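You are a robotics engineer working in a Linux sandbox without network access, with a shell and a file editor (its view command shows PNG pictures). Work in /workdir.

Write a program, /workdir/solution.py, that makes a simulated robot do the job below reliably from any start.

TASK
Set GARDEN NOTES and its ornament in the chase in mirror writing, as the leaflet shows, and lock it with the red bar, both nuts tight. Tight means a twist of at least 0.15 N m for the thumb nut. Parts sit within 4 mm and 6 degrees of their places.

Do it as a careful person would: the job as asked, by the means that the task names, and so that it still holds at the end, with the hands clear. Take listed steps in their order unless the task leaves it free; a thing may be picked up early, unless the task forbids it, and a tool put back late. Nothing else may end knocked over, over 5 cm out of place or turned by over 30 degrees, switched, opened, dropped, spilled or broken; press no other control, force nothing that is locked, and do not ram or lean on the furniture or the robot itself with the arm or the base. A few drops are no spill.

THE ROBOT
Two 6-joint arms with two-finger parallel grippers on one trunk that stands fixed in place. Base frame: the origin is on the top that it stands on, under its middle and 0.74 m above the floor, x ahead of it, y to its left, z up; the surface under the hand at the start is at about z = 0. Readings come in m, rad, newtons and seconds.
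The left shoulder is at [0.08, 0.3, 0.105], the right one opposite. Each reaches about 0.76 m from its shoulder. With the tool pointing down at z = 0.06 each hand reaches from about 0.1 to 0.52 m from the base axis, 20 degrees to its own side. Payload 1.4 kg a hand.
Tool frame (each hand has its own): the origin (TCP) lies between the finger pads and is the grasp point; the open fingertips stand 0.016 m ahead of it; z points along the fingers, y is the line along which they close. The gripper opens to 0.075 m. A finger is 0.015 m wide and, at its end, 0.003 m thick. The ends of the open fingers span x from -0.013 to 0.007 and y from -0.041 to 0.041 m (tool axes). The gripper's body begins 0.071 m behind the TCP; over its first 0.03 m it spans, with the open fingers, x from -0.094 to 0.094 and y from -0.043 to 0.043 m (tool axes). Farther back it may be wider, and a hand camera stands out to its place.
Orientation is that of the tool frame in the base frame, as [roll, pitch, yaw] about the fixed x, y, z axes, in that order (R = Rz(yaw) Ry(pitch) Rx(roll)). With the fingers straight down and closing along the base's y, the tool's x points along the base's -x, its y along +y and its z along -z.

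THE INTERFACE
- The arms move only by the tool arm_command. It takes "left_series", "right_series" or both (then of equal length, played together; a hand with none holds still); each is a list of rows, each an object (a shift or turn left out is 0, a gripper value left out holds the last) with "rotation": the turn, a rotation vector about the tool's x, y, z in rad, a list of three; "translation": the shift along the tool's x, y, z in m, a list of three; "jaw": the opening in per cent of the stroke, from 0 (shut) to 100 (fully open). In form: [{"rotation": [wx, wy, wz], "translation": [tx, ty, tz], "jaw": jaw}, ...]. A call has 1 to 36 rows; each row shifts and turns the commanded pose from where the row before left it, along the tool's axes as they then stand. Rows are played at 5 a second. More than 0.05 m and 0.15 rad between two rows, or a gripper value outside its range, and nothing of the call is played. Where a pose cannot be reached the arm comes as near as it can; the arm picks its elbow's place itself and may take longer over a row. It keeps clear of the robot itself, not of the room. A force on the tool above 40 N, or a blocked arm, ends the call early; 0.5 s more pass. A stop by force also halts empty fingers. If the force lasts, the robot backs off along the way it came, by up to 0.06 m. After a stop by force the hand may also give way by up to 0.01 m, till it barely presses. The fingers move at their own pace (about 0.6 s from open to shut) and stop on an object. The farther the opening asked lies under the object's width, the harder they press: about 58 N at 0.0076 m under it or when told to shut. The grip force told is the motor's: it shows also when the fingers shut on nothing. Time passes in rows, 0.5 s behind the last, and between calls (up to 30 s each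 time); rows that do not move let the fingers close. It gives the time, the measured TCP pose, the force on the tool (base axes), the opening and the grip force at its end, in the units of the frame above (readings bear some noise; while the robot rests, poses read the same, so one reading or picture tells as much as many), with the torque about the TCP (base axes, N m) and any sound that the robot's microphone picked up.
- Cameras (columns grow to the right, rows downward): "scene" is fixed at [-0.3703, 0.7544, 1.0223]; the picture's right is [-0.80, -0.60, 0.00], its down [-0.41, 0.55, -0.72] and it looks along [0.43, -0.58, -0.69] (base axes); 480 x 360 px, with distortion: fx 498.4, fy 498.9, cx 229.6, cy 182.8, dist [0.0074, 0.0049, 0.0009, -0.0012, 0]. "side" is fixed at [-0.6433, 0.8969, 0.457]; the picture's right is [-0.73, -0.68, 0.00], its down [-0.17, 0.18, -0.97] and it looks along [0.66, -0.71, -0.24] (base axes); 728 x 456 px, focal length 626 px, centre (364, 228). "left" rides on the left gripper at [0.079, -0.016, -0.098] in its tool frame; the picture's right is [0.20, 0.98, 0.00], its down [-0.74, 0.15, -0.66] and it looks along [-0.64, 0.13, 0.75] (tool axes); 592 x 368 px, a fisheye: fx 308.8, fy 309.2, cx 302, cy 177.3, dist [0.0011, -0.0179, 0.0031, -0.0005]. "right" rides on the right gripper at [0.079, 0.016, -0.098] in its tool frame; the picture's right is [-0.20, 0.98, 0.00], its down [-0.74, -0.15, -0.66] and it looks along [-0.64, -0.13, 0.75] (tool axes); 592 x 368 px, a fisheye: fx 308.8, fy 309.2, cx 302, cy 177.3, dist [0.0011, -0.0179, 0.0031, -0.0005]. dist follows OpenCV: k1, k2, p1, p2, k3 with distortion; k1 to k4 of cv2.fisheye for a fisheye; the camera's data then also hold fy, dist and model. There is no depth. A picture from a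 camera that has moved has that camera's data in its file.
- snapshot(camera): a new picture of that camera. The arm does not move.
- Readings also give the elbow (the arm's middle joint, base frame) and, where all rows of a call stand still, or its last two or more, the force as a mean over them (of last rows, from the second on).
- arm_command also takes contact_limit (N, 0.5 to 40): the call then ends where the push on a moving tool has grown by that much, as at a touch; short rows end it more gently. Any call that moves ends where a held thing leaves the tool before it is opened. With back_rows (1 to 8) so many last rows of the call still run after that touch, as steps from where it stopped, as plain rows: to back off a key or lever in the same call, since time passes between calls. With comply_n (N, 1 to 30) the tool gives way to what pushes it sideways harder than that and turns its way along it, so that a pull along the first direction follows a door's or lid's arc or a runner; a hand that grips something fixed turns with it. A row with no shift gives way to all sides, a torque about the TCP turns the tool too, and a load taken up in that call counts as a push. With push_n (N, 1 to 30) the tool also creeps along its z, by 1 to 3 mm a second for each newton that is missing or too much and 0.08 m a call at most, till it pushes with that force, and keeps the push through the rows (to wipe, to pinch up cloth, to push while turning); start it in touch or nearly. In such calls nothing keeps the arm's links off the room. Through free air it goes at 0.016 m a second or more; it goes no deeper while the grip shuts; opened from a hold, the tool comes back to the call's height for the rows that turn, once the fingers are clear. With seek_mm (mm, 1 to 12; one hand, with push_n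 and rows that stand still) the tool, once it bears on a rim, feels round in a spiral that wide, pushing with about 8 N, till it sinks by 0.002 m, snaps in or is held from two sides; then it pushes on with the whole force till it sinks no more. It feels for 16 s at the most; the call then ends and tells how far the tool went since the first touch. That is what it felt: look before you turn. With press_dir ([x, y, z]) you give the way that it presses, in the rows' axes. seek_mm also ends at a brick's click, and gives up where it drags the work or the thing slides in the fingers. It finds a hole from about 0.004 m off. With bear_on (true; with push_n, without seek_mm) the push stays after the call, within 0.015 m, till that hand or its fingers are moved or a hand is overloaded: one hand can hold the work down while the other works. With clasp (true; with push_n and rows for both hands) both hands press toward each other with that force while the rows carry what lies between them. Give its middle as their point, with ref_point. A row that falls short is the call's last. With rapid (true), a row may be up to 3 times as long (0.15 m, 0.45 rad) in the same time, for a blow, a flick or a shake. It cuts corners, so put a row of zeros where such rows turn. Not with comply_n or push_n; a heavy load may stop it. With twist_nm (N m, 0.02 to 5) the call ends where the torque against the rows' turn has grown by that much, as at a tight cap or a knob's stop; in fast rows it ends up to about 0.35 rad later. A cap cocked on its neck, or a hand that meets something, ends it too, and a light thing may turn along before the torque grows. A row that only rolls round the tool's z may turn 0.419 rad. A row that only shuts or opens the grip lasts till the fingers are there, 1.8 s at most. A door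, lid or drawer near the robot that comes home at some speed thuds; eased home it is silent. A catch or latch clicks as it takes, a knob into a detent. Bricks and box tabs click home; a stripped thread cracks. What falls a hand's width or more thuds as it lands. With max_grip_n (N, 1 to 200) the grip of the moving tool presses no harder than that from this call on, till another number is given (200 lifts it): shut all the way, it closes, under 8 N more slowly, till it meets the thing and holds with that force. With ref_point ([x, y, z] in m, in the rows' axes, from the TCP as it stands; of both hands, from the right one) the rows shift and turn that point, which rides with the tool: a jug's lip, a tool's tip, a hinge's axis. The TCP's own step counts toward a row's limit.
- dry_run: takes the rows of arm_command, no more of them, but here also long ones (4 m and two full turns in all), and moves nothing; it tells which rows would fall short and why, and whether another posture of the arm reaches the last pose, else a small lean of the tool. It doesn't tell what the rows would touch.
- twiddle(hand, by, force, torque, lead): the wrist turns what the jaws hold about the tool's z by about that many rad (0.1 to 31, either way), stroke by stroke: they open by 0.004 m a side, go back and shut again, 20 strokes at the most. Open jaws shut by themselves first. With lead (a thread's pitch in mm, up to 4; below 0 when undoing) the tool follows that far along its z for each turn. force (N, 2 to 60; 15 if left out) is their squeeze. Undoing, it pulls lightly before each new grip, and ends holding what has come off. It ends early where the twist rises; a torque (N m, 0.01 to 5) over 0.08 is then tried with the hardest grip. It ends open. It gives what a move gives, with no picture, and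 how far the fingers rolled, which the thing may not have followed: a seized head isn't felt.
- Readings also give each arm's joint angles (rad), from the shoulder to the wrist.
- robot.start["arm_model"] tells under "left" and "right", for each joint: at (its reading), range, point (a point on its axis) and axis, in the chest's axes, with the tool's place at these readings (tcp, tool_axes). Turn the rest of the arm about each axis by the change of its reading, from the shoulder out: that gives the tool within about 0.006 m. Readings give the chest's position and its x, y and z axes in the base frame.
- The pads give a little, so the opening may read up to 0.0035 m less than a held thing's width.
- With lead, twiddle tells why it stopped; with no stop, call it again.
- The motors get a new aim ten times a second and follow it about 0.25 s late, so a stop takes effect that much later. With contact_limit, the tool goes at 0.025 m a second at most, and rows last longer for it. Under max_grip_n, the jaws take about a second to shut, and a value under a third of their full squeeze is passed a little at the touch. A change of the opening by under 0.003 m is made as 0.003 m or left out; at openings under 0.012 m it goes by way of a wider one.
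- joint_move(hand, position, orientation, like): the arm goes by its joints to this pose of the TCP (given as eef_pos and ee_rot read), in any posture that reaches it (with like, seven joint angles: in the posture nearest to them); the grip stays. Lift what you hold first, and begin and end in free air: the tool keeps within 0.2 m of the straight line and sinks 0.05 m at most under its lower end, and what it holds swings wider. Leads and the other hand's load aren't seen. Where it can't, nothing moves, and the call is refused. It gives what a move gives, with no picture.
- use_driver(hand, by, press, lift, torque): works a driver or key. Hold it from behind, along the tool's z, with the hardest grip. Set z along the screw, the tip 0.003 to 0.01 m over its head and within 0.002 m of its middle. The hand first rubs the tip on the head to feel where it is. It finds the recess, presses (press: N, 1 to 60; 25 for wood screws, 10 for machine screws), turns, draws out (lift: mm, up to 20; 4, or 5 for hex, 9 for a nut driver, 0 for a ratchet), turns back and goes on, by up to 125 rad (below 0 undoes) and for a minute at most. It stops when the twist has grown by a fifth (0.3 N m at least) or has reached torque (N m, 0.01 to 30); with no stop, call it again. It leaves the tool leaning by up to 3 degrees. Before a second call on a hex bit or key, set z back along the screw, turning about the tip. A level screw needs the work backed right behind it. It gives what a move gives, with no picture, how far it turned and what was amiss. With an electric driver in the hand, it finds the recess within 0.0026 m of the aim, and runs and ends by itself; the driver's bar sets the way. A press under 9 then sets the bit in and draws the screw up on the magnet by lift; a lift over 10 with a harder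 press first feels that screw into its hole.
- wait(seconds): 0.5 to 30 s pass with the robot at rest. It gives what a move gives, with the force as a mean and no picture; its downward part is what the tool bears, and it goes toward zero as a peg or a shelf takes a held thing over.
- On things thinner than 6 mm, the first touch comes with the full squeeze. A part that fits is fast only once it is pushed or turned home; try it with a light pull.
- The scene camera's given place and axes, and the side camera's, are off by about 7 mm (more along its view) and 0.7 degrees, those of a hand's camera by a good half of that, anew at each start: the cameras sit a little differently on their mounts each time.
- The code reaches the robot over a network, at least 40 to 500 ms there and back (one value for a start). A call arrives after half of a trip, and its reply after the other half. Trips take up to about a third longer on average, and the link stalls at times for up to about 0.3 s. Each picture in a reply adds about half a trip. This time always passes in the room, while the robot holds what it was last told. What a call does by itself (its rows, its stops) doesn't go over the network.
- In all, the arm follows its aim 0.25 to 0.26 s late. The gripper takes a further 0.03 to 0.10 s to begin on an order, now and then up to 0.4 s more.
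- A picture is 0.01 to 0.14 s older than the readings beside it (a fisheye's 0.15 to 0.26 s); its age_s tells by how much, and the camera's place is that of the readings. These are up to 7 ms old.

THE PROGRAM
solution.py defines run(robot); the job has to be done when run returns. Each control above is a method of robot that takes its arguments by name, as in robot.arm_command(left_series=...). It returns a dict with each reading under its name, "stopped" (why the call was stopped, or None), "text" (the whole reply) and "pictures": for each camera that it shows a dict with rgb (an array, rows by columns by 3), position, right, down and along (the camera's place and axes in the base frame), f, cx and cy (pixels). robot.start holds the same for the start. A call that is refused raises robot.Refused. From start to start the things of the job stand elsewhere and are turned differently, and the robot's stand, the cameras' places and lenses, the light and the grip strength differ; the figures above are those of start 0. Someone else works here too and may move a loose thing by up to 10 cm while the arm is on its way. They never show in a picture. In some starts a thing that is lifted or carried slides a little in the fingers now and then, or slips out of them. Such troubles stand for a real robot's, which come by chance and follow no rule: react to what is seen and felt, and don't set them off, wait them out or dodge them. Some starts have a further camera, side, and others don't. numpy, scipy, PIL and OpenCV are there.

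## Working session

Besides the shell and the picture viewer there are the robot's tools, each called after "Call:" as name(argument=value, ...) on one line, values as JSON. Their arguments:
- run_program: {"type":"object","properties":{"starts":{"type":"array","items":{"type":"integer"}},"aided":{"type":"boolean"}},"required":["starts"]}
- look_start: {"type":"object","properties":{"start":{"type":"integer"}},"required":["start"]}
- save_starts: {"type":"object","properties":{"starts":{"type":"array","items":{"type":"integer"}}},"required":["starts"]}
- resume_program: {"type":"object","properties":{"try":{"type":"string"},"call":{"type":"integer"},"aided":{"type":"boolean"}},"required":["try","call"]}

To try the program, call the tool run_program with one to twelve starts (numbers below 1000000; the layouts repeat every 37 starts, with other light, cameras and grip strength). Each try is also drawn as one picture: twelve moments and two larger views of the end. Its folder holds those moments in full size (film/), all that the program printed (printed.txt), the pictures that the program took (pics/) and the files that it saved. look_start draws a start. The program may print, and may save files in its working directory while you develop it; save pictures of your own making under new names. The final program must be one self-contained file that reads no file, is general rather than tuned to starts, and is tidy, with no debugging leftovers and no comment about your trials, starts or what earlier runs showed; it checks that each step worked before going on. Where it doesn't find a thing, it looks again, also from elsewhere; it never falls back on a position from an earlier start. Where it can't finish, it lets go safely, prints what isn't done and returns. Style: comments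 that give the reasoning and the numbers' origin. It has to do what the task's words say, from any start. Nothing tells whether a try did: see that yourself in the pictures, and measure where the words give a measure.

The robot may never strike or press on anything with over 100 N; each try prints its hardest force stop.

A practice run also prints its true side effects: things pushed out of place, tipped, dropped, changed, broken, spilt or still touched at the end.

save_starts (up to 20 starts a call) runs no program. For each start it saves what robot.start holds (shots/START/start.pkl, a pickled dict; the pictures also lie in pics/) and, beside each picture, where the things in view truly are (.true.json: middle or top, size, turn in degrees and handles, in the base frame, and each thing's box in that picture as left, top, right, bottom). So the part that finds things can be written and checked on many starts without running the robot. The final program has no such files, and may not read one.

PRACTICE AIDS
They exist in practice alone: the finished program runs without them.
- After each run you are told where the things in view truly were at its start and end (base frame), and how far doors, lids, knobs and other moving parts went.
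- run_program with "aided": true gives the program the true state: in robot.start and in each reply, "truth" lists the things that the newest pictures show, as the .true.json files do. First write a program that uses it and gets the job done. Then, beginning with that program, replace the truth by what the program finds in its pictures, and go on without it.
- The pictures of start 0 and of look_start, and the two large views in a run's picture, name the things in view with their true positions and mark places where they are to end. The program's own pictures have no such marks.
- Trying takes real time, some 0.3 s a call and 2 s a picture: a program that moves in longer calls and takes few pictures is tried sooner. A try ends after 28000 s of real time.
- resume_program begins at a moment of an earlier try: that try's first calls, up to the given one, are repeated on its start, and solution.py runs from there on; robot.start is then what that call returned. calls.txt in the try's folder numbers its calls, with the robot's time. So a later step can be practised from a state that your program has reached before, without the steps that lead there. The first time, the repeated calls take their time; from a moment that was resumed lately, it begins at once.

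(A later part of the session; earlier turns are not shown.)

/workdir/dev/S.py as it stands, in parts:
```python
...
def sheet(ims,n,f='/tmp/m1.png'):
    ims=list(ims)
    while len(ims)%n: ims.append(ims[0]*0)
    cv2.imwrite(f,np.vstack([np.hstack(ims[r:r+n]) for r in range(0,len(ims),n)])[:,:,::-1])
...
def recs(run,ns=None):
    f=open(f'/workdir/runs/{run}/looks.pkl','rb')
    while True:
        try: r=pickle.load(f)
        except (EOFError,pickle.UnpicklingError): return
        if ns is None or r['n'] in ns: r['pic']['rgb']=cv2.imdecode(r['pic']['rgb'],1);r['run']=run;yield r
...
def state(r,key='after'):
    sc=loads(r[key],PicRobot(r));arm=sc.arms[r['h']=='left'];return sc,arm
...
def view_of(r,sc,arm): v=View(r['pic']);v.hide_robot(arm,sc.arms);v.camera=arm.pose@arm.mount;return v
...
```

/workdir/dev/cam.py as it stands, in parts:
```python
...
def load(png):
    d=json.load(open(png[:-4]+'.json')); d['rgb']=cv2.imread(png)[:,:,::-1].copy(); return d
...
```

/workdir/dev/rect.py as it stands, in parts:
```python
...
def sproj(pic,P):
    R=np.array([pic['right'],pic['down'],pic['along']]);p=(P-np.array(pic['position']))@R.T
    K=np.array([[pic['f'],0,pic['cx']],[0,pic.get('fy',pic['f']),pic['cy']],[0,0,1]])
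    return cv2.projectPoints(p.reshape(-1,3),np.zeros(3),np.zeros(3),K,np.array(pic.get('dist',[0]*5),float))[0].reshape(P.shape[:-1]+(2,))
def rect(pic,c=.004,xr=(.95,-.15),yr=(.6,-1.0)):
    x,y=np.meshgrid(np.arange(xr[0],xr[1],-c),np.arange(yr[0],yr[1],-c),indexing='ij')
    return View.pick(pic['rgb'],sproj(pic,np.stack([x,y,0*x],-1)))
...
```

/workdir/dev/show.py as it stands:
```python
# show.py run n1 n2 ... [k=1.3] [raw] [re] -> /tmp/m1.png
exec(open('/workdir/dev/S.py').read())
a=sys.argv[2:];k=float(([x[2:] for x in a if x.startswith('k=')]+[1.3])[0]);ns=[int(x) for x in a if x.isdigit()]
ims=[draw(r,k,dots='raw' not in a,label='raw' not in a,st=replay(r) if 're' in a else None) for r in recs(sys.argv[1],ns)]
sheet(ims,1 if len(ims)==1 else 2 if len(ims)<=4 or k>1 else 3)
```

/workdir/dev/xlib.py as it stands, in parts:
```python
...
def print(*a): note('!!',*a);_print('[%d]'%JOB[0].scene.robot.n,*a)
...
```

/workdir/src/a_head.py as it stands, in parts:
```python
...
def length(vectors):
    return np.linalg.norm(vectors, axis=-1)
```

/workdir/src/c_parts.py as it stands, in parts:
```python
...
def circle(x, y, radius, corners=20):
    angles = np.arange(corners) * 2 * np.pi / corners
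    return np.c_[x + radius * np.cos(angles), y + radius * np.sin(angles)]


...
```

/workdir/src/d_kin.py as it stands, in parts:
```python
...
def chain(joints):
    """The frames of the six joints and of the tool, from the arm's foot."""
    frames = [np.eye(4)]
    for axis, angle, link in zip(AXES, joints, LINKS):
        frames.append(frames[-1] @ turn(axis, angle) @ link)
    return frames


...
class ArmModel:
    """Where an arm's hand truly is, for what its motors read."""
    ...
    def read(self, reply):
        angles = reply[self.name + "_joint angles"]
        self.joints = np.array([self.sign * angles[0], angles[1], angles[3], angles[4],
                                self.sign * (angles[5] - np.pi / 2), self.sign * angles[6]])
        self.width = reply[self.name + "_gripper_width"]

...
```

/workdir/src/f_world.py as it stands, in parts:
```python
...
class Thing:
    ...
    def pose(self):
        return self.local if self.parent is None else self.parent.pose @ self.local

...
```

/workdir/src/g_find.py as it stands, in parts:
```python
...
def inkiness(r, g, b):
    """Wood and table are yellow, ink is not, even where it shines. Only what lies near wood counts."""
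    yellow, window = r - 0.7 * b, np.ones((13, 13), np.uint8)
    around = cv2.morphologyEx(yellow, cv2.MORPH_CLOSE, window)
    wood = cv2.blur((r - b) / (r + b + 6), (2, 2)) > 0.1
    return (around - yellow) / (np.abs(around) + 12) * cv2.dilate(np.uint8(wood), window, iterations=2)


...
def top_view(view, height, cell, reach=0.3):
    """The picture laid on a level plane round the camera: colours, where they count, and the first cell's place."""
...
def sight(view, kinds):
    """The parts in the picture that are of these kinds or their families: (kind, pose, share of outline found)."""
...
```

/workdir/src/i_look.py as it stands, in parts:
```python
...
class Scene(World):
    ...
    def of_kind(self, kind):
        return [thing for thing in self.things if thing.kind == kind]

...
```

```bash
cd /workdir; grep -n "=====\|!!\|TAKE\|DONE" runs/021_start49/log.txt | cut -c1-170 | head -120
```

```text
62:===== 0 stick call 61 t 170 real 408 moves 304 pics 72 n 23 cpu 33
63:TAKE stick right 0 0 cost 1.0 [ 324.4 -176.6] 
95:DONE 0 stick [ 0.5  0.2  0.   0.  -0.   0.1] 90/0.96
96:===== 1 N call 92 t 238 real 582 moves 461 pics 85 n 28 cpu 36
97:TAKE N right 0 -16 cost 1.3 [ 255.2 -329.4] 
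115:DONE 1 N [ 0.1  0.   0.  -0.  -0.  -0.1] 106/0.80
116:===== 2 E call 109 t 279 real 689 moves 559 pics 93 n 31 cpu 38
117:TAKE E right 0 0 cost 0.5 [227.5 -94.6] 
138:DONE 2 E [-0.  -0.4  0.   0.   0.  -0.2] 93/0.79
139:===== 3 D call 129 t 326 real 812 moves 673 pics 100 n 34 cpu 40
140:TAKE D left 2 -16 cost 1.2 [482.4 131.1] 
168:DONE 3 D [ 0.2 -0.1  0.1 -0.   0.1  0.4] 114/0.85
169:===== 4 R call 156 t 389 real 961 moves 812 pics 108 n 37 cpu 42
170:TAKE R right 2 0 cost 4.1 [ 439.7 -373. ] spot[ 420. -300.]
198:TAKE R right 0 -8 cost 0.5 [ 418.9 -300.6] 
221:DONE 4 R [ 0.7 -0.1 -0.   0.   0.   0.5] 109/0.83
222:===== 5 A call 205 t 500 real 1189 moves 1022 pics 124 n 45 cpu 45
223:TAKE A left 0 0 cost 3.4 [390.2 128.8] spot[400. 120.]
228:!! A: the A is not where it was
232:TAKE A left 0 0 cost 3.3 [446.2 120.3] spot[440. 120.]
247:TAKE A left 2 0 cost 0.3 [440.7 118.2] 
271:DONE 5 A [-0.  -0.2  0.   0.  -0.1 -0.1] 108/0.85
272:===== 6 G call 249 t 604 real 1355 moves 1171 pics 136 n 52 cpu 49
273:TAKE G right 0 -8 cost 2.5 [ 371.3 -359.5] 
288:!! G: the right hand stays 19 mm short
290:TAKE G right 1 -8 cost 4.3 [ 371.3 -359.8] spot[ 260. -120.]
317:TAKE G left 2 8 cost 0.6 [ 265.2 -121. ] 
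347:DONE 6 G [ 0.5 -0.2  0.1  0.  -0.   0.3] 144/0.86
348:===== 7 stick call 319 t 764 real 1702 moves 1484 pics 164 n 64 cpu 55
349:TAKE stick left 2 -8 cost 3.8 [316.9 201.5] 
388:DONE 7 stick [-0.8 -0.4  0.   0.   0.   0.2] 42/0.98
389:===== 8 leaf call 357 t 844 real 1835 moves 1605 pics 174 n 70 cpu 58
390:TAKE leaf left 0 0 cost 4.1 [391.6 198.6] spot[240. -60.]
410:TAKE leaf right 0 0 cost 0.5 [233.6 -53.8] 
440:DONE 8 leaf [-0.   0.2  0.   0.   0.  -0.6] 96/0.87
441:===== 9 S call 405 t 952 real 2114 moves 1856 pics 197 n 79 cpu 63
442:TAKE S right 0 -16 cost 1.3 [ 478.  -203.9] 
464:DONE 9 S [ 0.6 -1.   0.   0.  -0.   0.3] 109/0.85
465:===== 10 E call 426 t 998 real 2236 moves 1969 pics 204 n 82 cpu 65
466:TAKE E left 2 -16 cost 1.6 [213.3 252.3] 
484:!! E: the left hand stays 15 mm short
491:TAKE E left 2 -16 cost 1.3 [246.1 -61.4] 
505:!! E: the left hand stays 12 mm short
507:TAKE E left 2 -24 cost 1.9 [246.1 -61.6] 
521:!! E: the left hand stays 12 mm short
523:TAKE E left 2 -32 cost 3.0 [246.  -61.7] 
537:!! E: the left hand stays 11 mm short
539:TAKE E left 2 -8 cost 3.8 [246.3 -61.8] 
553:!! E: the left hand stays 14 mm short
555:TAKE E left 0 0 cost 3.7 [246.3 -62.1] spot[260. -60.]
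569:!! E: the left hand stays 14 mm short
571:TAKE E left 0 8 cost 3.9 [247.  -61.6] spot[260. -40.]
585:!! E: the left hand stays 12 mm short
587:TAKE E left 2 0 cost 3.8 [246.9 -61.6] spot[240. -60.]
601:!! E: the left hand stays 13 mm short
603:TAKE E right 2 0 cost 3.7 [246.4 -61.8] spot[240. -60.]
621:TAKE E right 0 -8 cost 0.7 [239.7 -61.9] 
641:DONE 10 E [ 0.3 -0.5  0.   0.   0.   0. ] 100/0.71
642:===== 11 T call 583 t 1336 real 2965 moves 2623 pics 271 n 118 cpu 73
643:TAKE T left 0 0 cost 4.1 [231.2  89.2] spot[240.  80.]
658:!! T: the left hand stays 9 mm short
660:TAKE T left 0 -8 cost 4.3 [231.5  89.3] spot[240.  80.]
674:!! T: the left hand stays 8 mm short
676:TAKE T left 0 8 cost 4.3 [231.4  89.1] spot[240.  80.]
690:!! T: the left hand stays 7 mm short
692:TAKE T right 2 -8 cost 4.3 [231.4  89.1] spot[240.  80.]
710:TAKE T left 2 -16 cost 1.2 [238.2  81.1] 
747:DONE 11 T [-0.4 -0.3 -0.1 -0.   0.  -0. ] 85/0.87
748:===== 12 O call 679 t 1548 real 3427 moves 3036 pics 314 n 138 cpu 80
749:TAKE O right 0 -16 cost 1.9 [ 526.1 -310.2] 
786:DONE 12 O [ 0.3 -0.8  0.  -0.  -0.  -0.2] 125/0.85
787:===== 13 N call 715 t 1632 real 3673 moves 3268 pics 326 n 143 cpu 82
788:TAKE N left 2 -16 cost 5.5 [556.4 250.7] 
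816:DONE 13 N [ 0.1  0.1  0.1 -0.   0.1  0.5] 105/0.81
817:===== 14 stick call 742 t 1690 real 3763 moves 3350 pics 331 n 147 cpu 85
818:TAKE stick left 2 -16 cost 6.6 [381.6 340.5] 
856:DONE 14 stick [-0.3 -0.4  0.   0.   0.  -0.3] 46/0.98
857:===== 15 bar call 779 t 1764 real 3853 moves 3431 pics 338 n 153 cpu 87
858:TAKE bar right 0 -24 cost 4.3 [  86.7 -101.6] 
862:!! bar: stopped in row 18 (right hand): the arm was blocked; the commanded pose is now the measured one
863:TAKE bar right 0 -24 cost 4.3 [  86.7 -101.6] 
883:DONE 15 bar [-0.8  0.1  0.1  0.   0.1 -0.4] 93/0.77
884:===== 16 nut call 801 t 1816 real 3994 moves 3559 pics 348 n 157 cpu 90
885:TAKE nut right 0 -8 cost 5.0 [239.8   6. ] 
1009:DONE 16 nut [ 0.  -0.5 -0.3  0.  -0.   0. ] 40/0.87
1010:===== 17 nut call 924 t 2189 real 5178 moves 4724 pics 364 n 165 cpu 95
1011:TAKE nut left 0 -8 cost 4.7 [488.7 190.8] 
1026:!! nut: the left hand stays 8 mm short
1028:TAKE nut left 0 -16 cost 7.1 [488.5 190.8] 
1042:!! nut: the left hand stays 8 mm short
1044:TAKE nut left 0 -8 cost 7.7 [488.5 191.1] 
1058:!! nut: the left hand stays 8 mm short
1060:TAKE nut left 0 0 cost 8.0 [488.6 191.2] spot[440. 120.]
1074:!! nut: the left hand stays 8 mm short
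1076:TAKE nut left 0 8 cost 8.2 [488.6 190.9] spot[400. 140.]
1090:!! nut: the left hand stays 9 mm short
1092:TAKE nut left 0 16 cost 9.1 [488.6 191.2] spot[340. 160.]
1115:!! nut: the nut has slipped
1121:TAKE nut left 0 16 cost 9.1 [440.6 143.5] spot[340. 140.]
1144:TAKE nut left 0 16 cost 8.7 [338.7 138.8] spot[340. 140.]
1161:TAKE nut left 0 16 cost 8.7 [337.8 138.8] spot[340. 140.]
1175:TAKE nut left 0 16 cost 8.7 [338.6 138.4] spot[340. 140.]
1188:!! nut: the nut does not come to lie as it should
1190:TAKE nut left 0 16 cost 8.7 [339.4 139.9] spot[340. 140.]
1203:TAKE nut left 0 16 cost 8.7 [338.6 138.7] spot[340. 140.]
1218:TAKE nut left 0 16 cost 8.7 [337.6 139.8] spot[340. 140.]
1233:TAKE nut left 0 16 cost 8.7 [338.6 141.2] spot[340. 140.]
1247:!! nut: the nut does not come to lie as it should
1249:TAKE nut left 0 16 cost 8.7 [337.4 138.7] spot[340. 140.]
1263:TAKE nut left 0 16 cost 8.7 [337.2 140. ] spot[340. 140.]
1277:TAKE nut left 0 16 cost 8.7 [337.9 139.7] spot[340. 140.]
1292:TAKE nut left 0 16 cost 8.7 [336.9 139.3] spot[340. 140.]
1307:!! nut: the nut does not come to lie as it should
1309:TAKE nut left 0 16 cost 8.7 [338.7 138. ] spot[340. 140.]
1318:!! nut: the nut has slipped
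1319:!! Stopped: the nut could not be set.
1323:!! Not done: nut
```

```bash
cd /workdir; sed -n '856,864p;885,925p;1092,1145p;1309,1320p' runs/021_start49/log.txt | cut -c1-175; grep "^782" runs/021_start49/texts.txt | cut -c1-900
```

```text
DONE 14 stick [-0.3 -0.4  0.   0.   0.  -0.3] 46/0.98
===== 15 bar call 779 t 1764 real 3853 moves 3431 pics 338 n 153 cpu 87
TAKE bar right 0 -24 cost 4.3 [  86.7 -101.6] 
780 1771 l take.travel.park   lag [23  2 -3 20 -1  8] F [0 0 2] M0.00 w0.0 
781 1775 r take.take.travel   lag [ 522  249   37  -69 -166 -732] F [2 1 0] M0.02 w35.7 STOP stopped in row 18 (right hand): the arm was blocked; the commanded pose is now the
782 1776 r take.travel.reset_aim joint_move  lag [ 0 -2  0  0  0 -5] F [0 0 1] M0.00 w35.7 
!! bar: stopped in row 18 (right hand): the arm was blocked; the commanded pose is now the measured one
TAKE bar right 0 -24 cost 4.3 [  86.7 -101.6] 
783 1780 r take.take.travel   lag [ 2  3 -3 -2 -9 -9] F [0 0 0] M-0.03 w35.7 
TAKE nut right 0 -8 cost 5.0 [239.8   6. ] 
802 1824 r take.take.travel   lag [ 0 -4  3  4  5 14] F [1 1 1] M0.04 w34.0 
803 1826 r take.take.shake   lag [-3  0  4 -3  2  1] F [ 0 -2 -1] M0.06 w34.0 
804 LOOK r take.take.confirm 19 chase:53/0.97  
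805 1830 r take.settle.shake   lag [-1  1  4 -2  1  0] F [0 0 0] M-0.03 w34.0 
806 1832 r take.take.lower   lag [  2   5   8 -11   4   2] F [-1  0  1] M-0.02 w34.0 
807 1834 r take.settle.shake   lag [-1  1  3 -4  0 -1] F [0 0 0] M0.02 w34.0 
808 1836 r fetch.take.take   lag [-1  1  3 -4  0 -1] F [-2  0  0] M-0.01 w21.3 
809 1838 r take.take.rise   lag [ 1 -5  3  2  0  0] F [ 1  0 -2] M-0.02 w21.3 
810 1844 r set_nut.carry.travel  H[-1.  -1.5 35.8 -0.2  0.3 29.6] lag [ 1 -3  9 -4 -7 -7] F [-3 -1  0] M-0.01 w21.3 
811 1847 r hover.settle.shake  H[-0.3 -1.1 12.1  0.   0.2 30.2] lag [ 1 -5 11 -7 -4  3] F [-1 -1 -1] M-0.01 w21.3 
812 LOOK r set_nut.hover.follow 19 chase:76/0.94 bar:45/0.57 nut*:22/0.95 held[-0.7 -0.1  0.3 -0.  -0.   0. ] 
813 1851 r hover.settle.shake  H[ 0.4  1.9  9.8  0.2 -0.  30.4] lag [ -2   2 -11   5   0   5] F [ 0 -1 -1] M0.00 w21.3 
814 1854 r hover.settle.shake  H[ 0.6 -0.  13.7 -0.1 -0.1 30.2] lag [-1  1  4 -4  0  5] F [-2 -2  0] M0.02 w21.3 
815 1856 r hover.settle.shake  H[ 0.2 -1.  14.1 -0.3 -0.2 30.1] lag [ 1  3  3 -1  1  6] F [1 1 0] M0.00 w21.3 
816 1859 r hover.settle.shake  H[-0.6 -0.6 11.7  0.  -0.1 29.9] lag [ 2 -1  2 -1  1  4] F [0 0 0] M0.01 w21.3 
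817 1862 r hover.settle.shake  H[-0.9  0.8 12.   0.2 -0.  30. ] lag [ 2  2 -1 -3  2  4] F [-1 -1 -1] M-0.01 w21.3 
818 1864 r hover.settle.shake  H[-0.3  1.4 11.2  0.3 -0.  30.1] lag [ 1  2 -6 -1  2  4] F [ 3  2 -1] M0.01 w21.3 
819 1867 r set_nut.shake  H[-0.8 -1.   8.8 -0.6 -0.  29.9] lag [  2  12 -12   9  -2   2] F [-2 -2 -1] M0.00 w21.3 
820 1885 r set_nut  H[ 0.9 -0.4  3.5 -0.3  0.5 29.7] lag [ -5   0 -13  16  -9  -8] F [0 0 8] M0.00 w21.2 
821 1886 r set_nut.reset_aim joint_move H[ 0.8 -0.7  4.2 -0.4  0.5 29.6] lag [ 0  1  1  0 -1 -2] F [0 0 3] M0.00 w21.2 
822 1892 r set_nut.screw.twist  T[ 3.2  1.  26.9] lag [-1  0  4 -6 -2 19] F [1 1 1] M0.07 w21.2 
823 1893 r set_nut.screw  T[ 3.8 -0.5 27.9] lag [-1  0  8 -6 -2  5] F [ 0  0 -1] M0.01 w32.2 
824 1899 r set_nut.screw  T[-2.5 -2.  26. ] lag [  0   2  -9  16  -7 -36] F [2 2 0] M0.02 w32.2 
825 1902 r screw.settle.shake  T[-1.2  0.  25.1] lag [ -3   3 -11   7  -2  -5] F [0 1 0] M0.01 w32.2 
826 1905 r screw.settle.shake  T[-1.3 -1.5 25.9] lag [-3 -4  4 -1 -3 -6] F [2 1 0] M-0.02 w32.2 
827 LOOK r set_nut.screw 19 chase:73/0.93  
828 1908 r screw.settle.shake  T[-3.1 -1.  28. ] lag [ 0  1 -2 -2 -3 -2] F [-2  0 -2] M-0.01 w32.2 
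829 1910 r set_nut.screw  T[-1.9 -1.4 28.6] lag [-2 -1  4 -4 -3 -2] F [-3 -2  0] M0.01 w21.7 
830 1916 r set_nut.screw.twist  T[ 1.8  0.4 28.4] lag [ 0  2  2 -3 -3 14] F [3 2 3] M0.03 w21.7 
831 1917 r set_nut.screw  T[ 2.7  0.5 28.6] lag [-2  2  3 -3 -3 10] F [1 0 2] M0.02 w31.7 
832 1923 r set_nut.screw  T[-2.9 -3.5 26.5] lag [  3 -10  10   3  -4 -33] F [3 2 1] M-0.02 w31.7 
833 1926 r screw.settle.shake  T[-1.8 -0.7 26.3] lag [-2 -1 -3  1 -3 -2] F [2 1 0] M0.01 w31.7 
834 LOOK r set_nut.screw 19 chase:73/0.91  
835 1929 r screw.settle.shake  T[-2.1 -0.1 24.6] lag [ -2  -2 -11   6  -1  -2] F [-1  0 -1] M-0.05 w31.7 
836 1932 r screw.settle.shake  T[-0.7 -2.3 26.9] lag [-2 -9  7 -2 -1  0] F [3 1 1] M0.02 w31.7 
837 1935 r screw.settle.shake  T[-2.3 -0.6 27.2] lag [-1 -2 -3  0 -1  2] F [2 2 0] M-0.01 w31.7 
838 1936 r set_nut.screw  T[-1.9 -1.2 26.7] lag [-1 -2 -5  5 -1  2] F [2 2 0] M0.00 w21.6 
839 1942 r set_nut.screw.twist  T[ 1.8  0.2 26.1] lag [ 1 -6  3  0  2 19] F [4 2 1] M0.07 w21.6 
840 1943 r set_nut.screw  T[ 1.8 -0.1 26.6] lag [ 1 -6  5 -3  2  9] F [2 1 0] M0.04 w31.6 
841 1949 r set_nut.screw  T[-3.3 -4.4 28.7] lag [  4 -11  16  -1  -5 -32] F [-1  0 -1] M0.01 w31.6 
TAKE nut left 0 16 cost 9.1 [488.6 191.2] spot[340. 160.]
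996 2338 l take.take.travel   lag [10  1  3 -2  5 19] F [4 0 0] M0.03 w34.0 
997 2340 l take.take.shake   lag [9 3 7 8 0 7] F [-3  0  0] M0.00 w34.0 
998 LOOK l take.take.confirm 19   
999 2343 l take.take.shake   lag [11  2  4  6 -4  6] F [1 0 0] M0.02 w34.0 
1000 LOOK l take.take.confirm 19   
1001 2346 l take.take.shake   lag [14  2  3  6 -5  4] F [ 2  0 -1] M0.06 w34.0 
1002 LOOK l take.take.confirm 19   
1003 2349 l take.take.shake   lag [11  0  4  7 -4  4] F [-1  0  0] M-0.01 w34.0 
1004 LOOK l take.take.confirm 19   
1005 2352 l take.settle.shake   lag [10  2 -3  8 -5  3] F [1 0 0] M0.02 w34.0 
1006 2354 l take.settle.shake   lag [ 8  3 -2 10 -7  5] F [-2  0 -1] M0.03 w34.0 
1007 2356 l take.settle.shake   lag [11  3 -4  9 -9  6] F [ 2 -1  0] M-0.01 w34.0 
1008 2359 l take.settle.shake   lag [  7   3   1  10 -11   5] F [ 0 -1  0] M0.01 w34.0 
1009 2361 l take.take.lower   lag [ 12   7   6   1 -15   8] F [0 0 1] M-0.05 w34.0 
1010 2364 l take.settle.shake   lag [ 11   1   3  13 -10   7] F [-2 -1 -1] M0.03 w34.0 
1011 2366 l take.settle.shake   lag [ 12   3   1  12 -11   6] F [-1  0  0] M0.01 w34.0 
1012 2368 l take.settle.shake   lag [ 13   5  -1   8 -10   6] F [2 0 0] M0.02 w34.0 
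1013 2371 l take.settle.shake   lag [ 11   9  -9  14 -10   5] F [ 0  0 -1] M-0.01 w34.0 
1014 2372 l fetch.take.take   lag [ 11   8  -4  14 -10   5] F [-3  0  0] M0.00 w21.7 
1015 2374 l take.take.rise   lag [16 -7  3 14 -7  5] F [ 0  0 -2] M0.00 w21.7 
1016 2377 l put_down.carry.travel   lag [-150  -77  135   27 -116  438] F [0 0 1] M-0.01 w0.0 STOP stopped in row 10 (left hand): the held thing left the tool; the commanded p
1017 2378 l carry.travel.reset_aim joint_move  lag [0 0 0 0 0 0] F [1 0 0] M-0.05 w0.0 
!! nut: the nut has slipped
1018 2379 l free_hand   lag [0 0 0 0 0 0] F [ 1 -1  0] M-0.01 w14.0 
1019 2383 l find.survey.travel   lag [ -2  -1   4  -1  12 -14] F [1 0 2] M-0.04 w0.0 
1020 LOOK l fetch.find.survey 19 chase:54/0.85 nut+:40/0.82  
1021 2388 l find.survey.travel   lag [-2  3 -4  6 -9  6] F [-2  1 -2] M0.01 w0.0 
1022 LOOK l fetch.find.survey 19 chase:56/0.93  
TAKE nut left 0 16 cost 9.1 [440.6 143.5] spot[340. 140.]
1023 2392 l take.take.travel   lag [ -3  11 -11   2   8  10] F [-3  0  0] M0.00 w34.0 
1024 2395 l take.take.shake   lag [-1 -1  3  2  4  2] F [ 1 -1  0] M0.02 w34.0 
1025 LOOK l take.take.confirm 19   
1026 2398 l take.take.shake   lag [ 1  2 -6  2  2 -2] F [ 3 -1  0] M0.04 w34.0 
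1027 LOOK l take.take.confirm 19   
1028 2401 l take.take.shake   lag [-1  0 -2  3  1 -3] F [2 0 0] M0.03 w34.0 
1029 LOOK l take.take.confirm 19   
1030 2404 l take.take.shake   lag [-1  0 -2  5  1 -4] F [-2 -1  0] M0.02 w34.0 
1031 LOOK l take.take.confirm 19   
1032 2407 l take.settle.shake   lag [ 1  4 -3  6  1  0] F [-2  1 -1] M0.01 w34.0 
1033 2409 l take.settle.shake   lag [-3 -4 -3  2  5 -4] F [2 0 1] M0.01 w34.0 
1034 2412 l take.settle.shake   lag [ 0  0 -4  5  5 -4] F [-1  0 -1] M-0.02 w34.0 
1035 2414 l take.take.lower   lag [-2  4  3 -7  7 -8] F [-1  0  1] M0.03 w34.0 
1036 2416 l take.settle.shake   lag [ 0  0 -7  6  2 -6] F [ 0  1 -1] M-0.02 w34.0 
1037 2419 l take.settle.shake   lag [ 0 -2 -2  2  3 -5] F [0 1 0] M-0.06 w34.0 
1038 2420 l fetch.take.take   lag [ 0  0 -2  0  3 -5] F [-1  0  0] M-0.01 w21.1 
1039 2422 l take.take.rise   lag [  0  -1 -14  17   2  -2] F [ 2  1 -1] M-0.05 w21.1 
1040 2425 l put_down.carry.travel   lag [-3 -3 -6 10 -4  8] F [ 3 -1  0] M0.04 w21.1 
1041 2428 l fetch.put_down.lower   lag [  1   6   3 -11  -2  13] F [-1  1  3] M0.01 w21.1 
1042 2430 l fetch.put_down.release   lag [ -1   1   3 -10  -2  12] F [-3  0  0] M0.00 w34.1 
1043 2432 l put_down.release.rise   lag [  1   0 -11  12   1  -2] F [ 0  0 -2] M-0.04 w34.1 
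1044 LOOK l fetch.put_down.release 19 chase:49/0.95  
TAKE nut left 0 16 cost 8.7 [338.7 138.8] spot[340. 140.]
1045 2435 l take.take.travel   lag [  2  -2 -10   6  13  -7] F [ 3 -1  0] M-0.04 w34.1 
TAKE nut left 0 16 cost 8.7 [338.7 138. ] spot[340. 140.]
1196 2732 l take.take.travel   lag [  1  -6   5  -7  10 -12] F [ 1 -1  0] M-0.04 w34.2 
1197 2735 l take.take.shake   lag [-2  0  0 -1  1 -4] F [-1  0 -1] M0.02 w34.2 
1198 LOOK l take.take.confirm 19 chase:36/0.97  
1199 2737 l take.take.lower   lag [  1   9   1 -13   6  -5] F [0 1 1] M-0.03 w34.2 
1200 2740 l take.settle.shake   lag [ 1  3  3 -4  3 -2] F [1 0 0] M-0.01 w34.2 
1201 2741 l fetch.take.take   lag [-3  1  3 -5  3 -4] F [-2  1  0] M0.00 w21.0 
1202 2743 l take.take.rise   lag [  1 -25 -61  88  -6  -1] F [-1 -1 -1] M-0.01 w0.0 STOP stopped in row 3 (left hand): the held thing left the tool; the commanded pose is now 
1203 2744 l take.rise.reset_aim joint_move  lag [ 2 -1 -2 -1  0  0] F [-1  1  0] M-0.01 w0.0 
!! nut: the nut has slipped
!! Stopped: the nut could not be set.
1204 2745 l withdraw.free_hand   lag [-2 -1  0 -1  0  0] F [-2  0 -1] M0.01 w14.0 
```

```bash
cd /workdir; python3 dev/show.py 021_start49 $(grep LOOK runs/021_start49/log.txt | awk '$1>=995 && $1<=1050{print $1}' | head -6 | tr '\n' ' ') k=0.9
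```

```text
(no output)
```

View /tmp/m1.png

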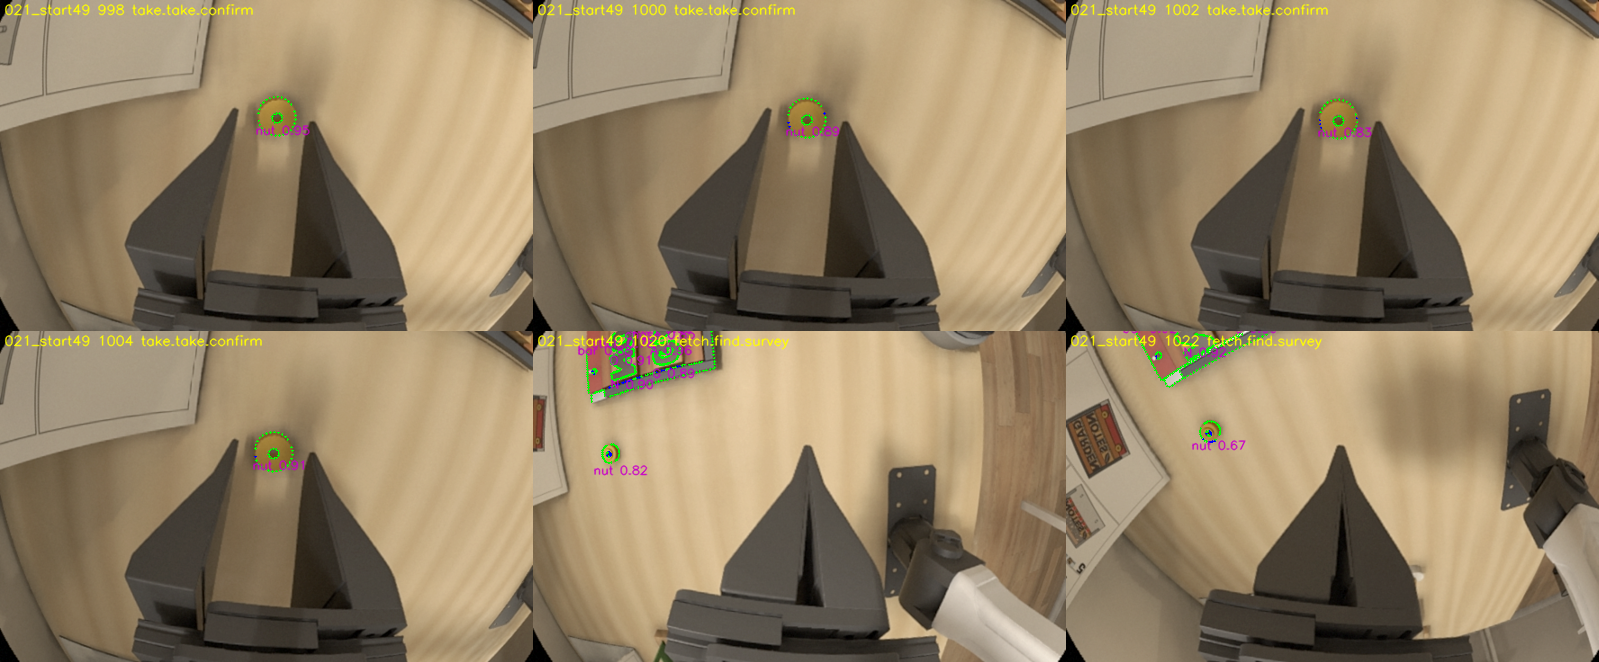

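```bash
cd /workdir; grep -A3 "^781" runs/021_start49/texts.txt | cut -c1-1200; grep -c "" runs/021_start*/log.txt; grep -n "slipped\|left the tool" runs/02[01]_start*/log.txt | cut -c1-150; grep -h "not where" runs/02[01]_start*/log.txt; cat dev/reg.py; cat dev/rect.py | head -20
```

```text
781 time: 1775.4
left_eef_pos: [0.172, 0.2961, 0.168]
left_ee_rot: [-3.133, 0.202, 3.134]
left_contact_force: [0.6, 0.8, -0.2]
runs/021_start37/log.txt:44
runs/021_start49/log.txt:1323
runs/021_start67/log.txt:712
runs/021_start78/log.txt:485
runs/020_start0/log.txt:133:123 301 l put_down.carry.travel   lag [-4 -2  5  1 -2  5] F [ 2 -1  1] M0.01 w0.0 STOP stopped in row 12 (left hand): the 
runs/020_start0/log.txt:135:!! E: the E has slipped
runs/021_start49/log.txt:1113:1016 2377 l put_down.carry.travel   lag [-150  -77  135   27 -116  438] F [0 0 1] M-0.01 w0.0 STOP stopped in row 10 (le
runs/021_start49/log.txt:1115:!! nut: the nut has slipped
runs/021_start49/log.txt:1316:1202 2743 l take.take.rise   lag [  1 -25 -61  88  -6  -1] F [-1 -1 -1] M-0.01 w0.0 STOP stopped in row 3 (left hand): t
runs/021_start49/log.txt:1318:!! nut: the nut has slipped
!! E: the E is not where it was
!! stick: the stick is not where it was
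!! A: the A is not where it was
!! stick: the stick is not where it was
!! stick: the stick is not where it was

# ======== dev only ========
import pickle,time,sys,types,io,zlib,traceback
np.set_printoptions(precision=1,suppress=True,linewidth=220)
U6=np.r_[[1e3]*3,[57.3]*3]
_m=types.ModuleType('sol');sys.modules['sol']=_m
for _k,_c in list(globals().items()):
    if isinstance(_c,type) and _c.__module__==Thing.__module__ and _k!='Thing': _c.__module__='sol';setattr(_m,_k,_c)
Thing.__module__='sol';_m.Thing=Thing
class Pk(pickle.Pickler):
    def persistent_id(s,o):
        if type(o).__name__=='Log': return 'robot'
        if isinstance(o,dict) and ('pictures' in o or 'truth' in o): return ('d',{k:v for k,v in o.items() if k not in('pictures','truth')})
        if isinstance(o,View) and not s.views: return 'view'
def dumps(o,views=False): f=io.BytesIO();p=Pk(f);p.views=views;p.dump(o);return zlib.compress(f.getvalue(),1)
def loads(b,robot=None):
    u=pickle.Unpickler(io.BytesIO(zlib.decompress(b)));u.persistent_load=lambda i:robot if i=='robot' else None if i=='view' else i[1];return u.load()
KIND={'type chase':'chase','spacing stick':'stick','leaf block':'leaf','red clamp bar':'bar'}
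def kind_of(t): return KIND.get(t['name']) or ('nut' if 'nut' in t['name'] else t['name'][7].upper())
def tpose(t): return shift(*t['centre'][:2],0)@turn(Z,t['yaw']*DEG)
exec(open('/workdir/dev/S.py').read())
import json
def sproj(pic,P):
    R=np.array([pic['right'],pic['down'],pic['along']]);p=(P-np.array(pic['position']))@R.T
    K=np.array([[pic['f'],0,pic['cx']],[0,pic.get('fy',pic['f']),pic['cy']],[0,0,1]])
    return cv2.projectPoints(p.reshape(-1,3),np.zeros(3),np.zeros(3),K,np.array(pic.get('dist',[0]*5),float))[0].reshape(P.shape[:-1]+(2,))
def rect(pic,c=.004,xr=(.95,-.15),yr=(.6,-1.0)):
    x,y=np.meshgrid(np.arange(xr[0],xr[1],-c),np.arange(yr[0],yr[1],-c),indexing='ij')
    return View.pick(pic['rgb'],sproj(pic,np.stack([x,y,0*x],-1)))
if __name__=='__main__':
    ims=[]
    for k in map(int,sys.argv[1:]):
        s=pickle.load(open(f'/workdir/shots/{k}/start.pkl','rb'));im=rect(s['pictures']['scene']).copy()
        for y in np.arange(-.4,-.95,-.1): cv2.line(im,(int((.6-y)/.004),0),(int((.6-y)/.004),8),(255,0,0))
        for x in np.arange(.5,.95,.1): cv2.line(im,(0,int((.95-x)/.004)),(8,int((.95-x)/.004)),(255,0,0))
        cv2.putText(im,str(k),(12,14),0,.5,(255,255,0));ims.append(im)
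    sheet(ims,4)
```

```bash
cd /workdir; grep -h -o "leant on[^;]*;[^;]*" runs/02[01]_start*/texts.txt | cut -c1-200 | sort | uniq -c | head; grep -h "held\[" runs/02[01]_start*/log.txt | sed 's/.*held//' | awk '{gsub(/[\[\]]/," "); if ($1>2||$1<-2||$3>2||$3<-2||$5>2||$5<-2) print}' | head -20; ls runs/021_start49 | head -40; nproc; free -m
```

```text
  2.8 -0.1  0.9  0.1 -1.   0.1  
 -2.1  0.4  0.7  0.1 -0.5 -0.   
calls.txt
ck00.pkl
ck01.pkl
ck02.pkl
ck03.pkl
ck04.pkl
ck05.pkl
ck06.pkl
ck07.pkl
ck08.pkl
ck09.pkl
ck10.pkl
ck11.pkl
ck12.pkl
ck13.pkl
ck14.pkl
ck15.pkl
ck16.pkl
ck17.pkl
film
film.png
log.txt
looks.pkl
pics
printed.txt
solution.py
texts.txt
2
               total        used        free      shared  buff/cache   available
Mem:            3984         330        3547          13         331        3654
Swap:              0           0           0
```

```bash
cd /workdir; grep -A24 "^781" runs/021_start49/texts.txt | cut -c1-700 | tail -16; grep -h -i "leant" runs/02[01]_start*/texts.txt | cut -c1-330 | head; python3 dev/show.py 021_start37 $(grep LOOK runs/021_start37/log.txt | awk '{print $1}' | tail -6 | tr '\n' ' ') k=0.9 raw
```

```text
right_eef_pos: [0.1668, -0.1826, 0.1057]
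right_ee_rot: [3.115, 0.335, -1.475]
right_contact_force: [1.8, 1.1, 0.0]
right_moment: [0.02, -0.02, 0.02]
right_gripper_width: 0.0357
right_grasp_force: 0.2
right_joint angles: [0.749, -0.524, 0.0, 2.271, 1.208, 1.29, -0.895]
right_elbow: [-0.022, -0.376, 0.334]
right joints allow a turn about the tool's z of: [3.316, -1.222]
the right forearm leant on something, up to 27 N
chest position: [0.0001, -0.0001, 0.105]
chest axes: [[1.0, 0.0, 0.0], [0.0, 1.0, 0.0], [0.0, 0.0, 1.0]]
stops so far: 1
stopped in row 18 (right hand): the arm was blocked; the commanded pose is now the measured one
820 time: 1885.0
left_eef_pos: [0.172, 0.2962, 0.1681]
the right forearm leant on something, up to 12 N
the right forearm leant on something, up to 27 N
the right forearm leant on something, up to 39 N
the right forearm leant on something, up to 33 N
the right forearm leant on something, up to 37 N
the right forearm leant on something, up to 31 N
the right forearm leant on something, up to 34 N
the right forearm leant on something, up to 29 N
the right forearm leant on something, up to 36 N
the right forearm leant on something, up to 35 N
```

View /tmp/m1.png

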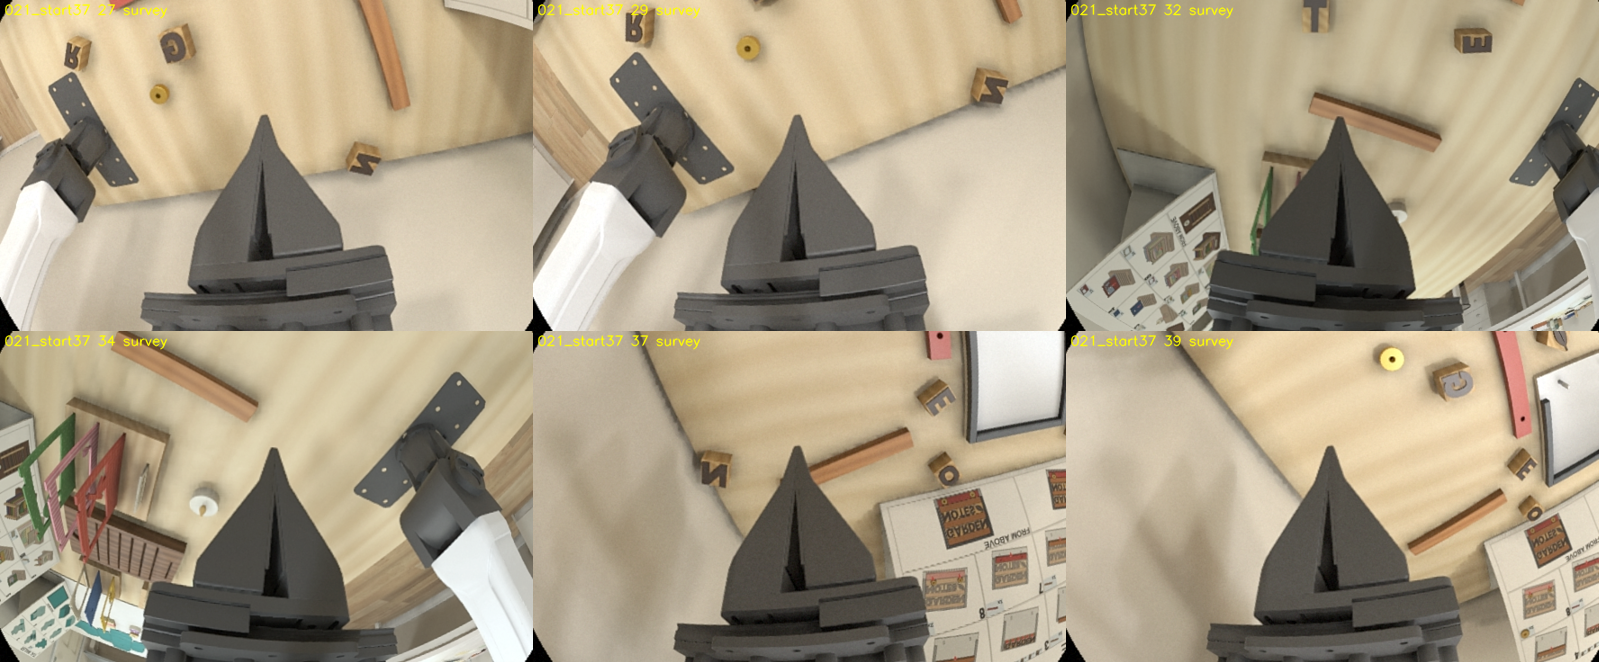

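```bash
cd /workdir; cat > dev/hull2.py <<'E'
__name__='x'
exec(open('/workdir/dev/rect.py').read())
W=pickle.load(open('/workdir/keep/walls.pkl','rb'));print({k:round(v[0],3) for k,v in W.items()})
ims=[]
for k,c in[(0,'side'),(3,'side'),(6,'scene'),(14,'scene'),(10,'side'),(20,'side'),(25,'side'),(28,'side')]:
    s=pickle.load(open(f'/workdir/shots/{k}/start.pkl','rb'))
    if c not in s['pictures']: continue
    pic=s['pictures'][c]
    for h in('left',):
        a=ArmModel(h);a.read(s);F=[a.foot@f for f in chain(a.joints)];u0=sproj(pic,np.array([(F[2][:3,3]+F[3][:3,3])/2-[.03,0,.06]]))[0];d=length(F[2][:3,3]-np.array(pic['position']));z=520/(pic['f']*.55/d)
        M=np.array([[z,0,260-z*u0[0]],[0,z,260-z*u0[1]]]);im=cv2.warpAffine((255*(pic['rgb']/255.)**.7).astype(np.uint8),M,(520,520),flags=cv2.INTER_CUBIC)
        for f in F[1:5]:
            u=sproj(pic,f[None,:3,3])[0]@M[:,:2].T+M[:,2];cv2.circle(im,tuple(np.int32(u)),2,(255,0,0),-1);cv2.circle(im,tuple(np.int32(u)),int(z*pic['f']*.05/length(f[:3,3]-np.array(pic['position']))),(0,255,0),1)
        ims.append(im)
sheet(ims[:6],3)
E
python3 dev/hull2.py
```

```text
{0: np.float64(-0.444), 1: np.float64(-0.444), 2: np.float64(-0.446), 3: np.float64(-0.446), 4: np.float64(-0.446), 5: np.float64(-0.442), 6: np.float64(-0.444), 7: np.float64(-0.442), 8: np.float64(-0.548), 9: np.float64(-0.44), 10: np.float64(-0.444), 11: np.float64(-0.444), 12: np.float64(-0.44), 13: np.float64(-0.446), 14: np.float64(-0.444), 15: np.float64(-0.548), 16: np.float64(-0.844), 17: np.float64(-0.444), 18: np.float64(-0.446), 19: np.float64(-0.546), 20: np.float64(-0.542), 21: np.float64(-0.444), 22: np.float64(-0.642), 23: np.float64(-0.442), 24: np.float64(-0.496), 25: np.float64(-0.546), 26: np.float64(-0.546), 27: np.float64(-0.444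), 28: np.float64(-0.548), 29: np.float64(-0.446), 30: np.float64(-0.544), 31: np.float64(-0.44), 32: np.float64(-0.444), 33: np.float64(-0.446), 34: np.float64(-0.542), 35: np.float64(-0.494), 36: np.float64(-0.444)}
```

View /tmp/m1.png

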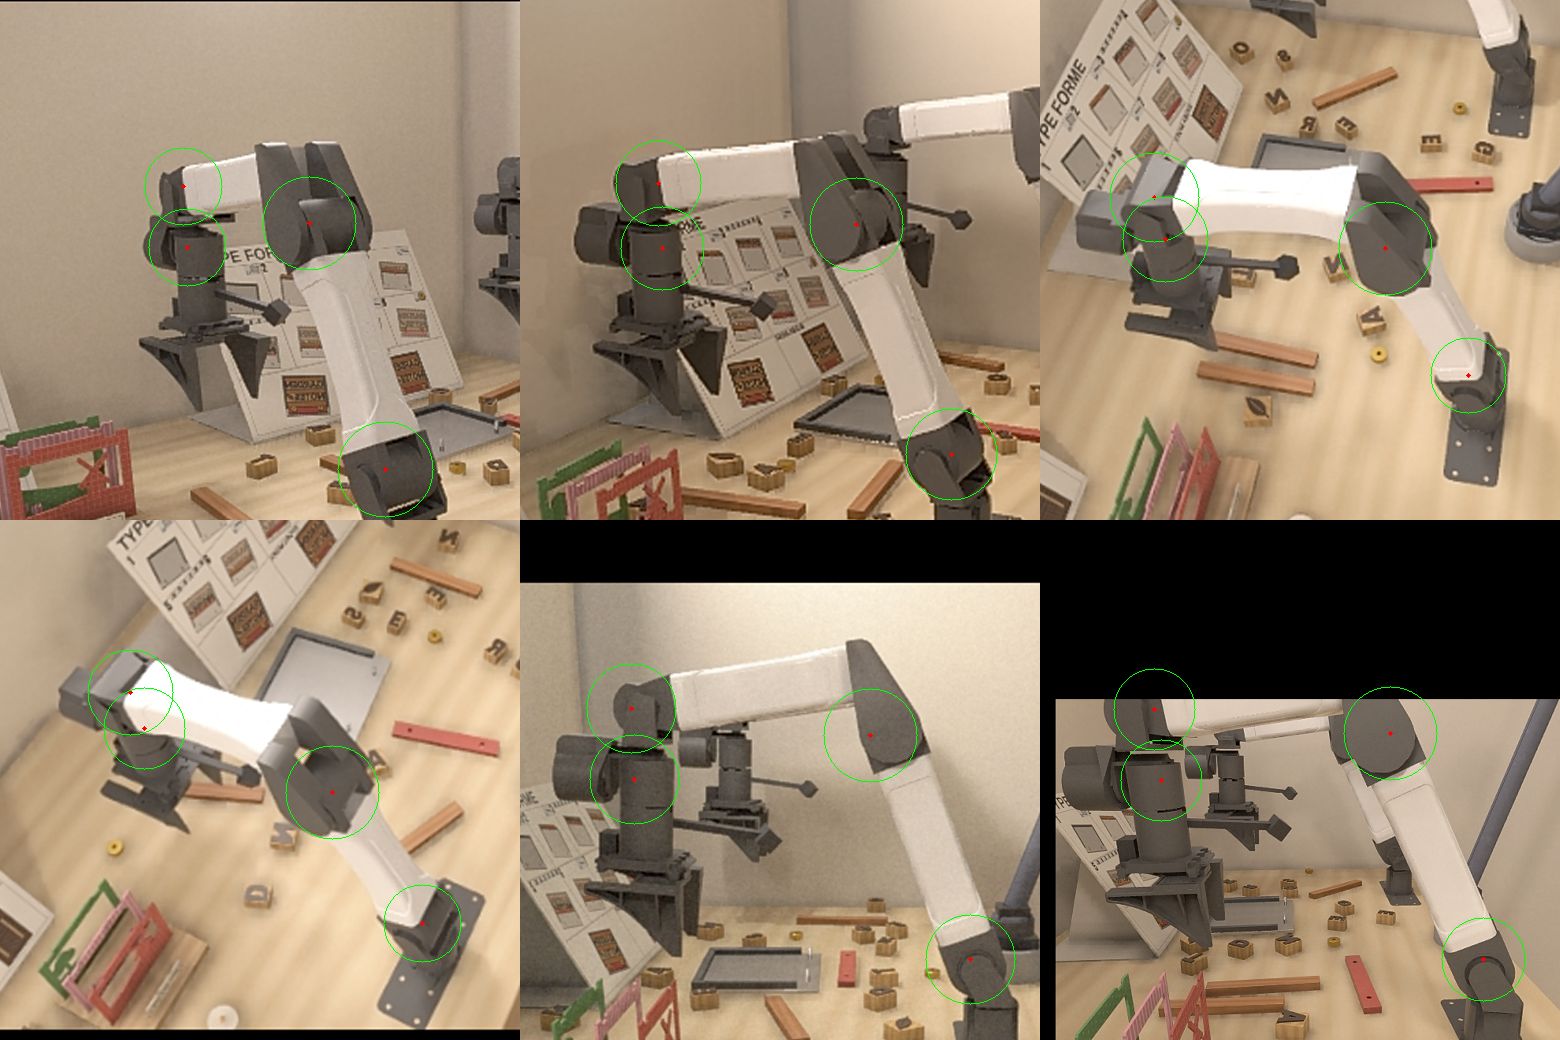

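```bash
cd /workdir; cat > /tmp/t1.py <<'E'
exec(open('/workdir/dev/S.py').read())
ims=[]
for r in recs('021_start37',[27,29,37]):
    sc,a=state(r);v=view_of(r,sc,a)
    print(r['n'],v.camera[:3,3],[(k,(p[:2,3]*1e3).round(),round(s,2)) for k,p,s in sight(v,['N'])],[(t.kind,(t.pose[:2,3]*1e3).round(),t.sure) for t in sc.of_kind('N')])
    col,good,org=top_view(v,.022,.0015);col[~good]=np.median(col[good,1]);im=np.float32(inkiness(*cv2.split(col))*good)
    c=((np.array([.33,-.42])-org[:2])/.0015)
    for x in(col,im[...,None].repeat(3,2)*255): ims.append(cv2.resize(cv2.getRectSubPix(np.uint8(np.clip(x,0,255)),(130,100),tuple(c)),None,fx=3,fy=3))
sheet(ims[::2]+ims[1::2],3)
import json
print([(t['name'],t['centre'],t['yaw']) for t in json.load(open('/workdir/shots/0/pics/000_scene.true.json'))['things'] if t['centre'][1]<-.35])
E
python3 /tmp/t1.py
```

```text
27 [ 0.4 -0.2  0.3] [('G', array([ 247., -225.]), np.float64(0.93)), ('R', array([ 117., -183.]), np.float64(0.93))] [('N', array([114., -10.]), np.True_)]
29 [ 0.3 -0.2  0.3] [('A', array([ 419., -417.]), np.float64(0.66)), ('R', array([ 118., -182.]), np.float64(0.93))] [('N', array([114., -10.]), np.True_)]
37 [ 0.3 -0.3  0.3] [('E', array([ 393., -161.]), np.float64(0.93)), ('O', array([ 496., -147.]), np.float64(0.92))] [('N', array([113., -10.]), np.True_)]
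[('letter n block', [0.421, -0.417, 0.012], -118.0)]
```

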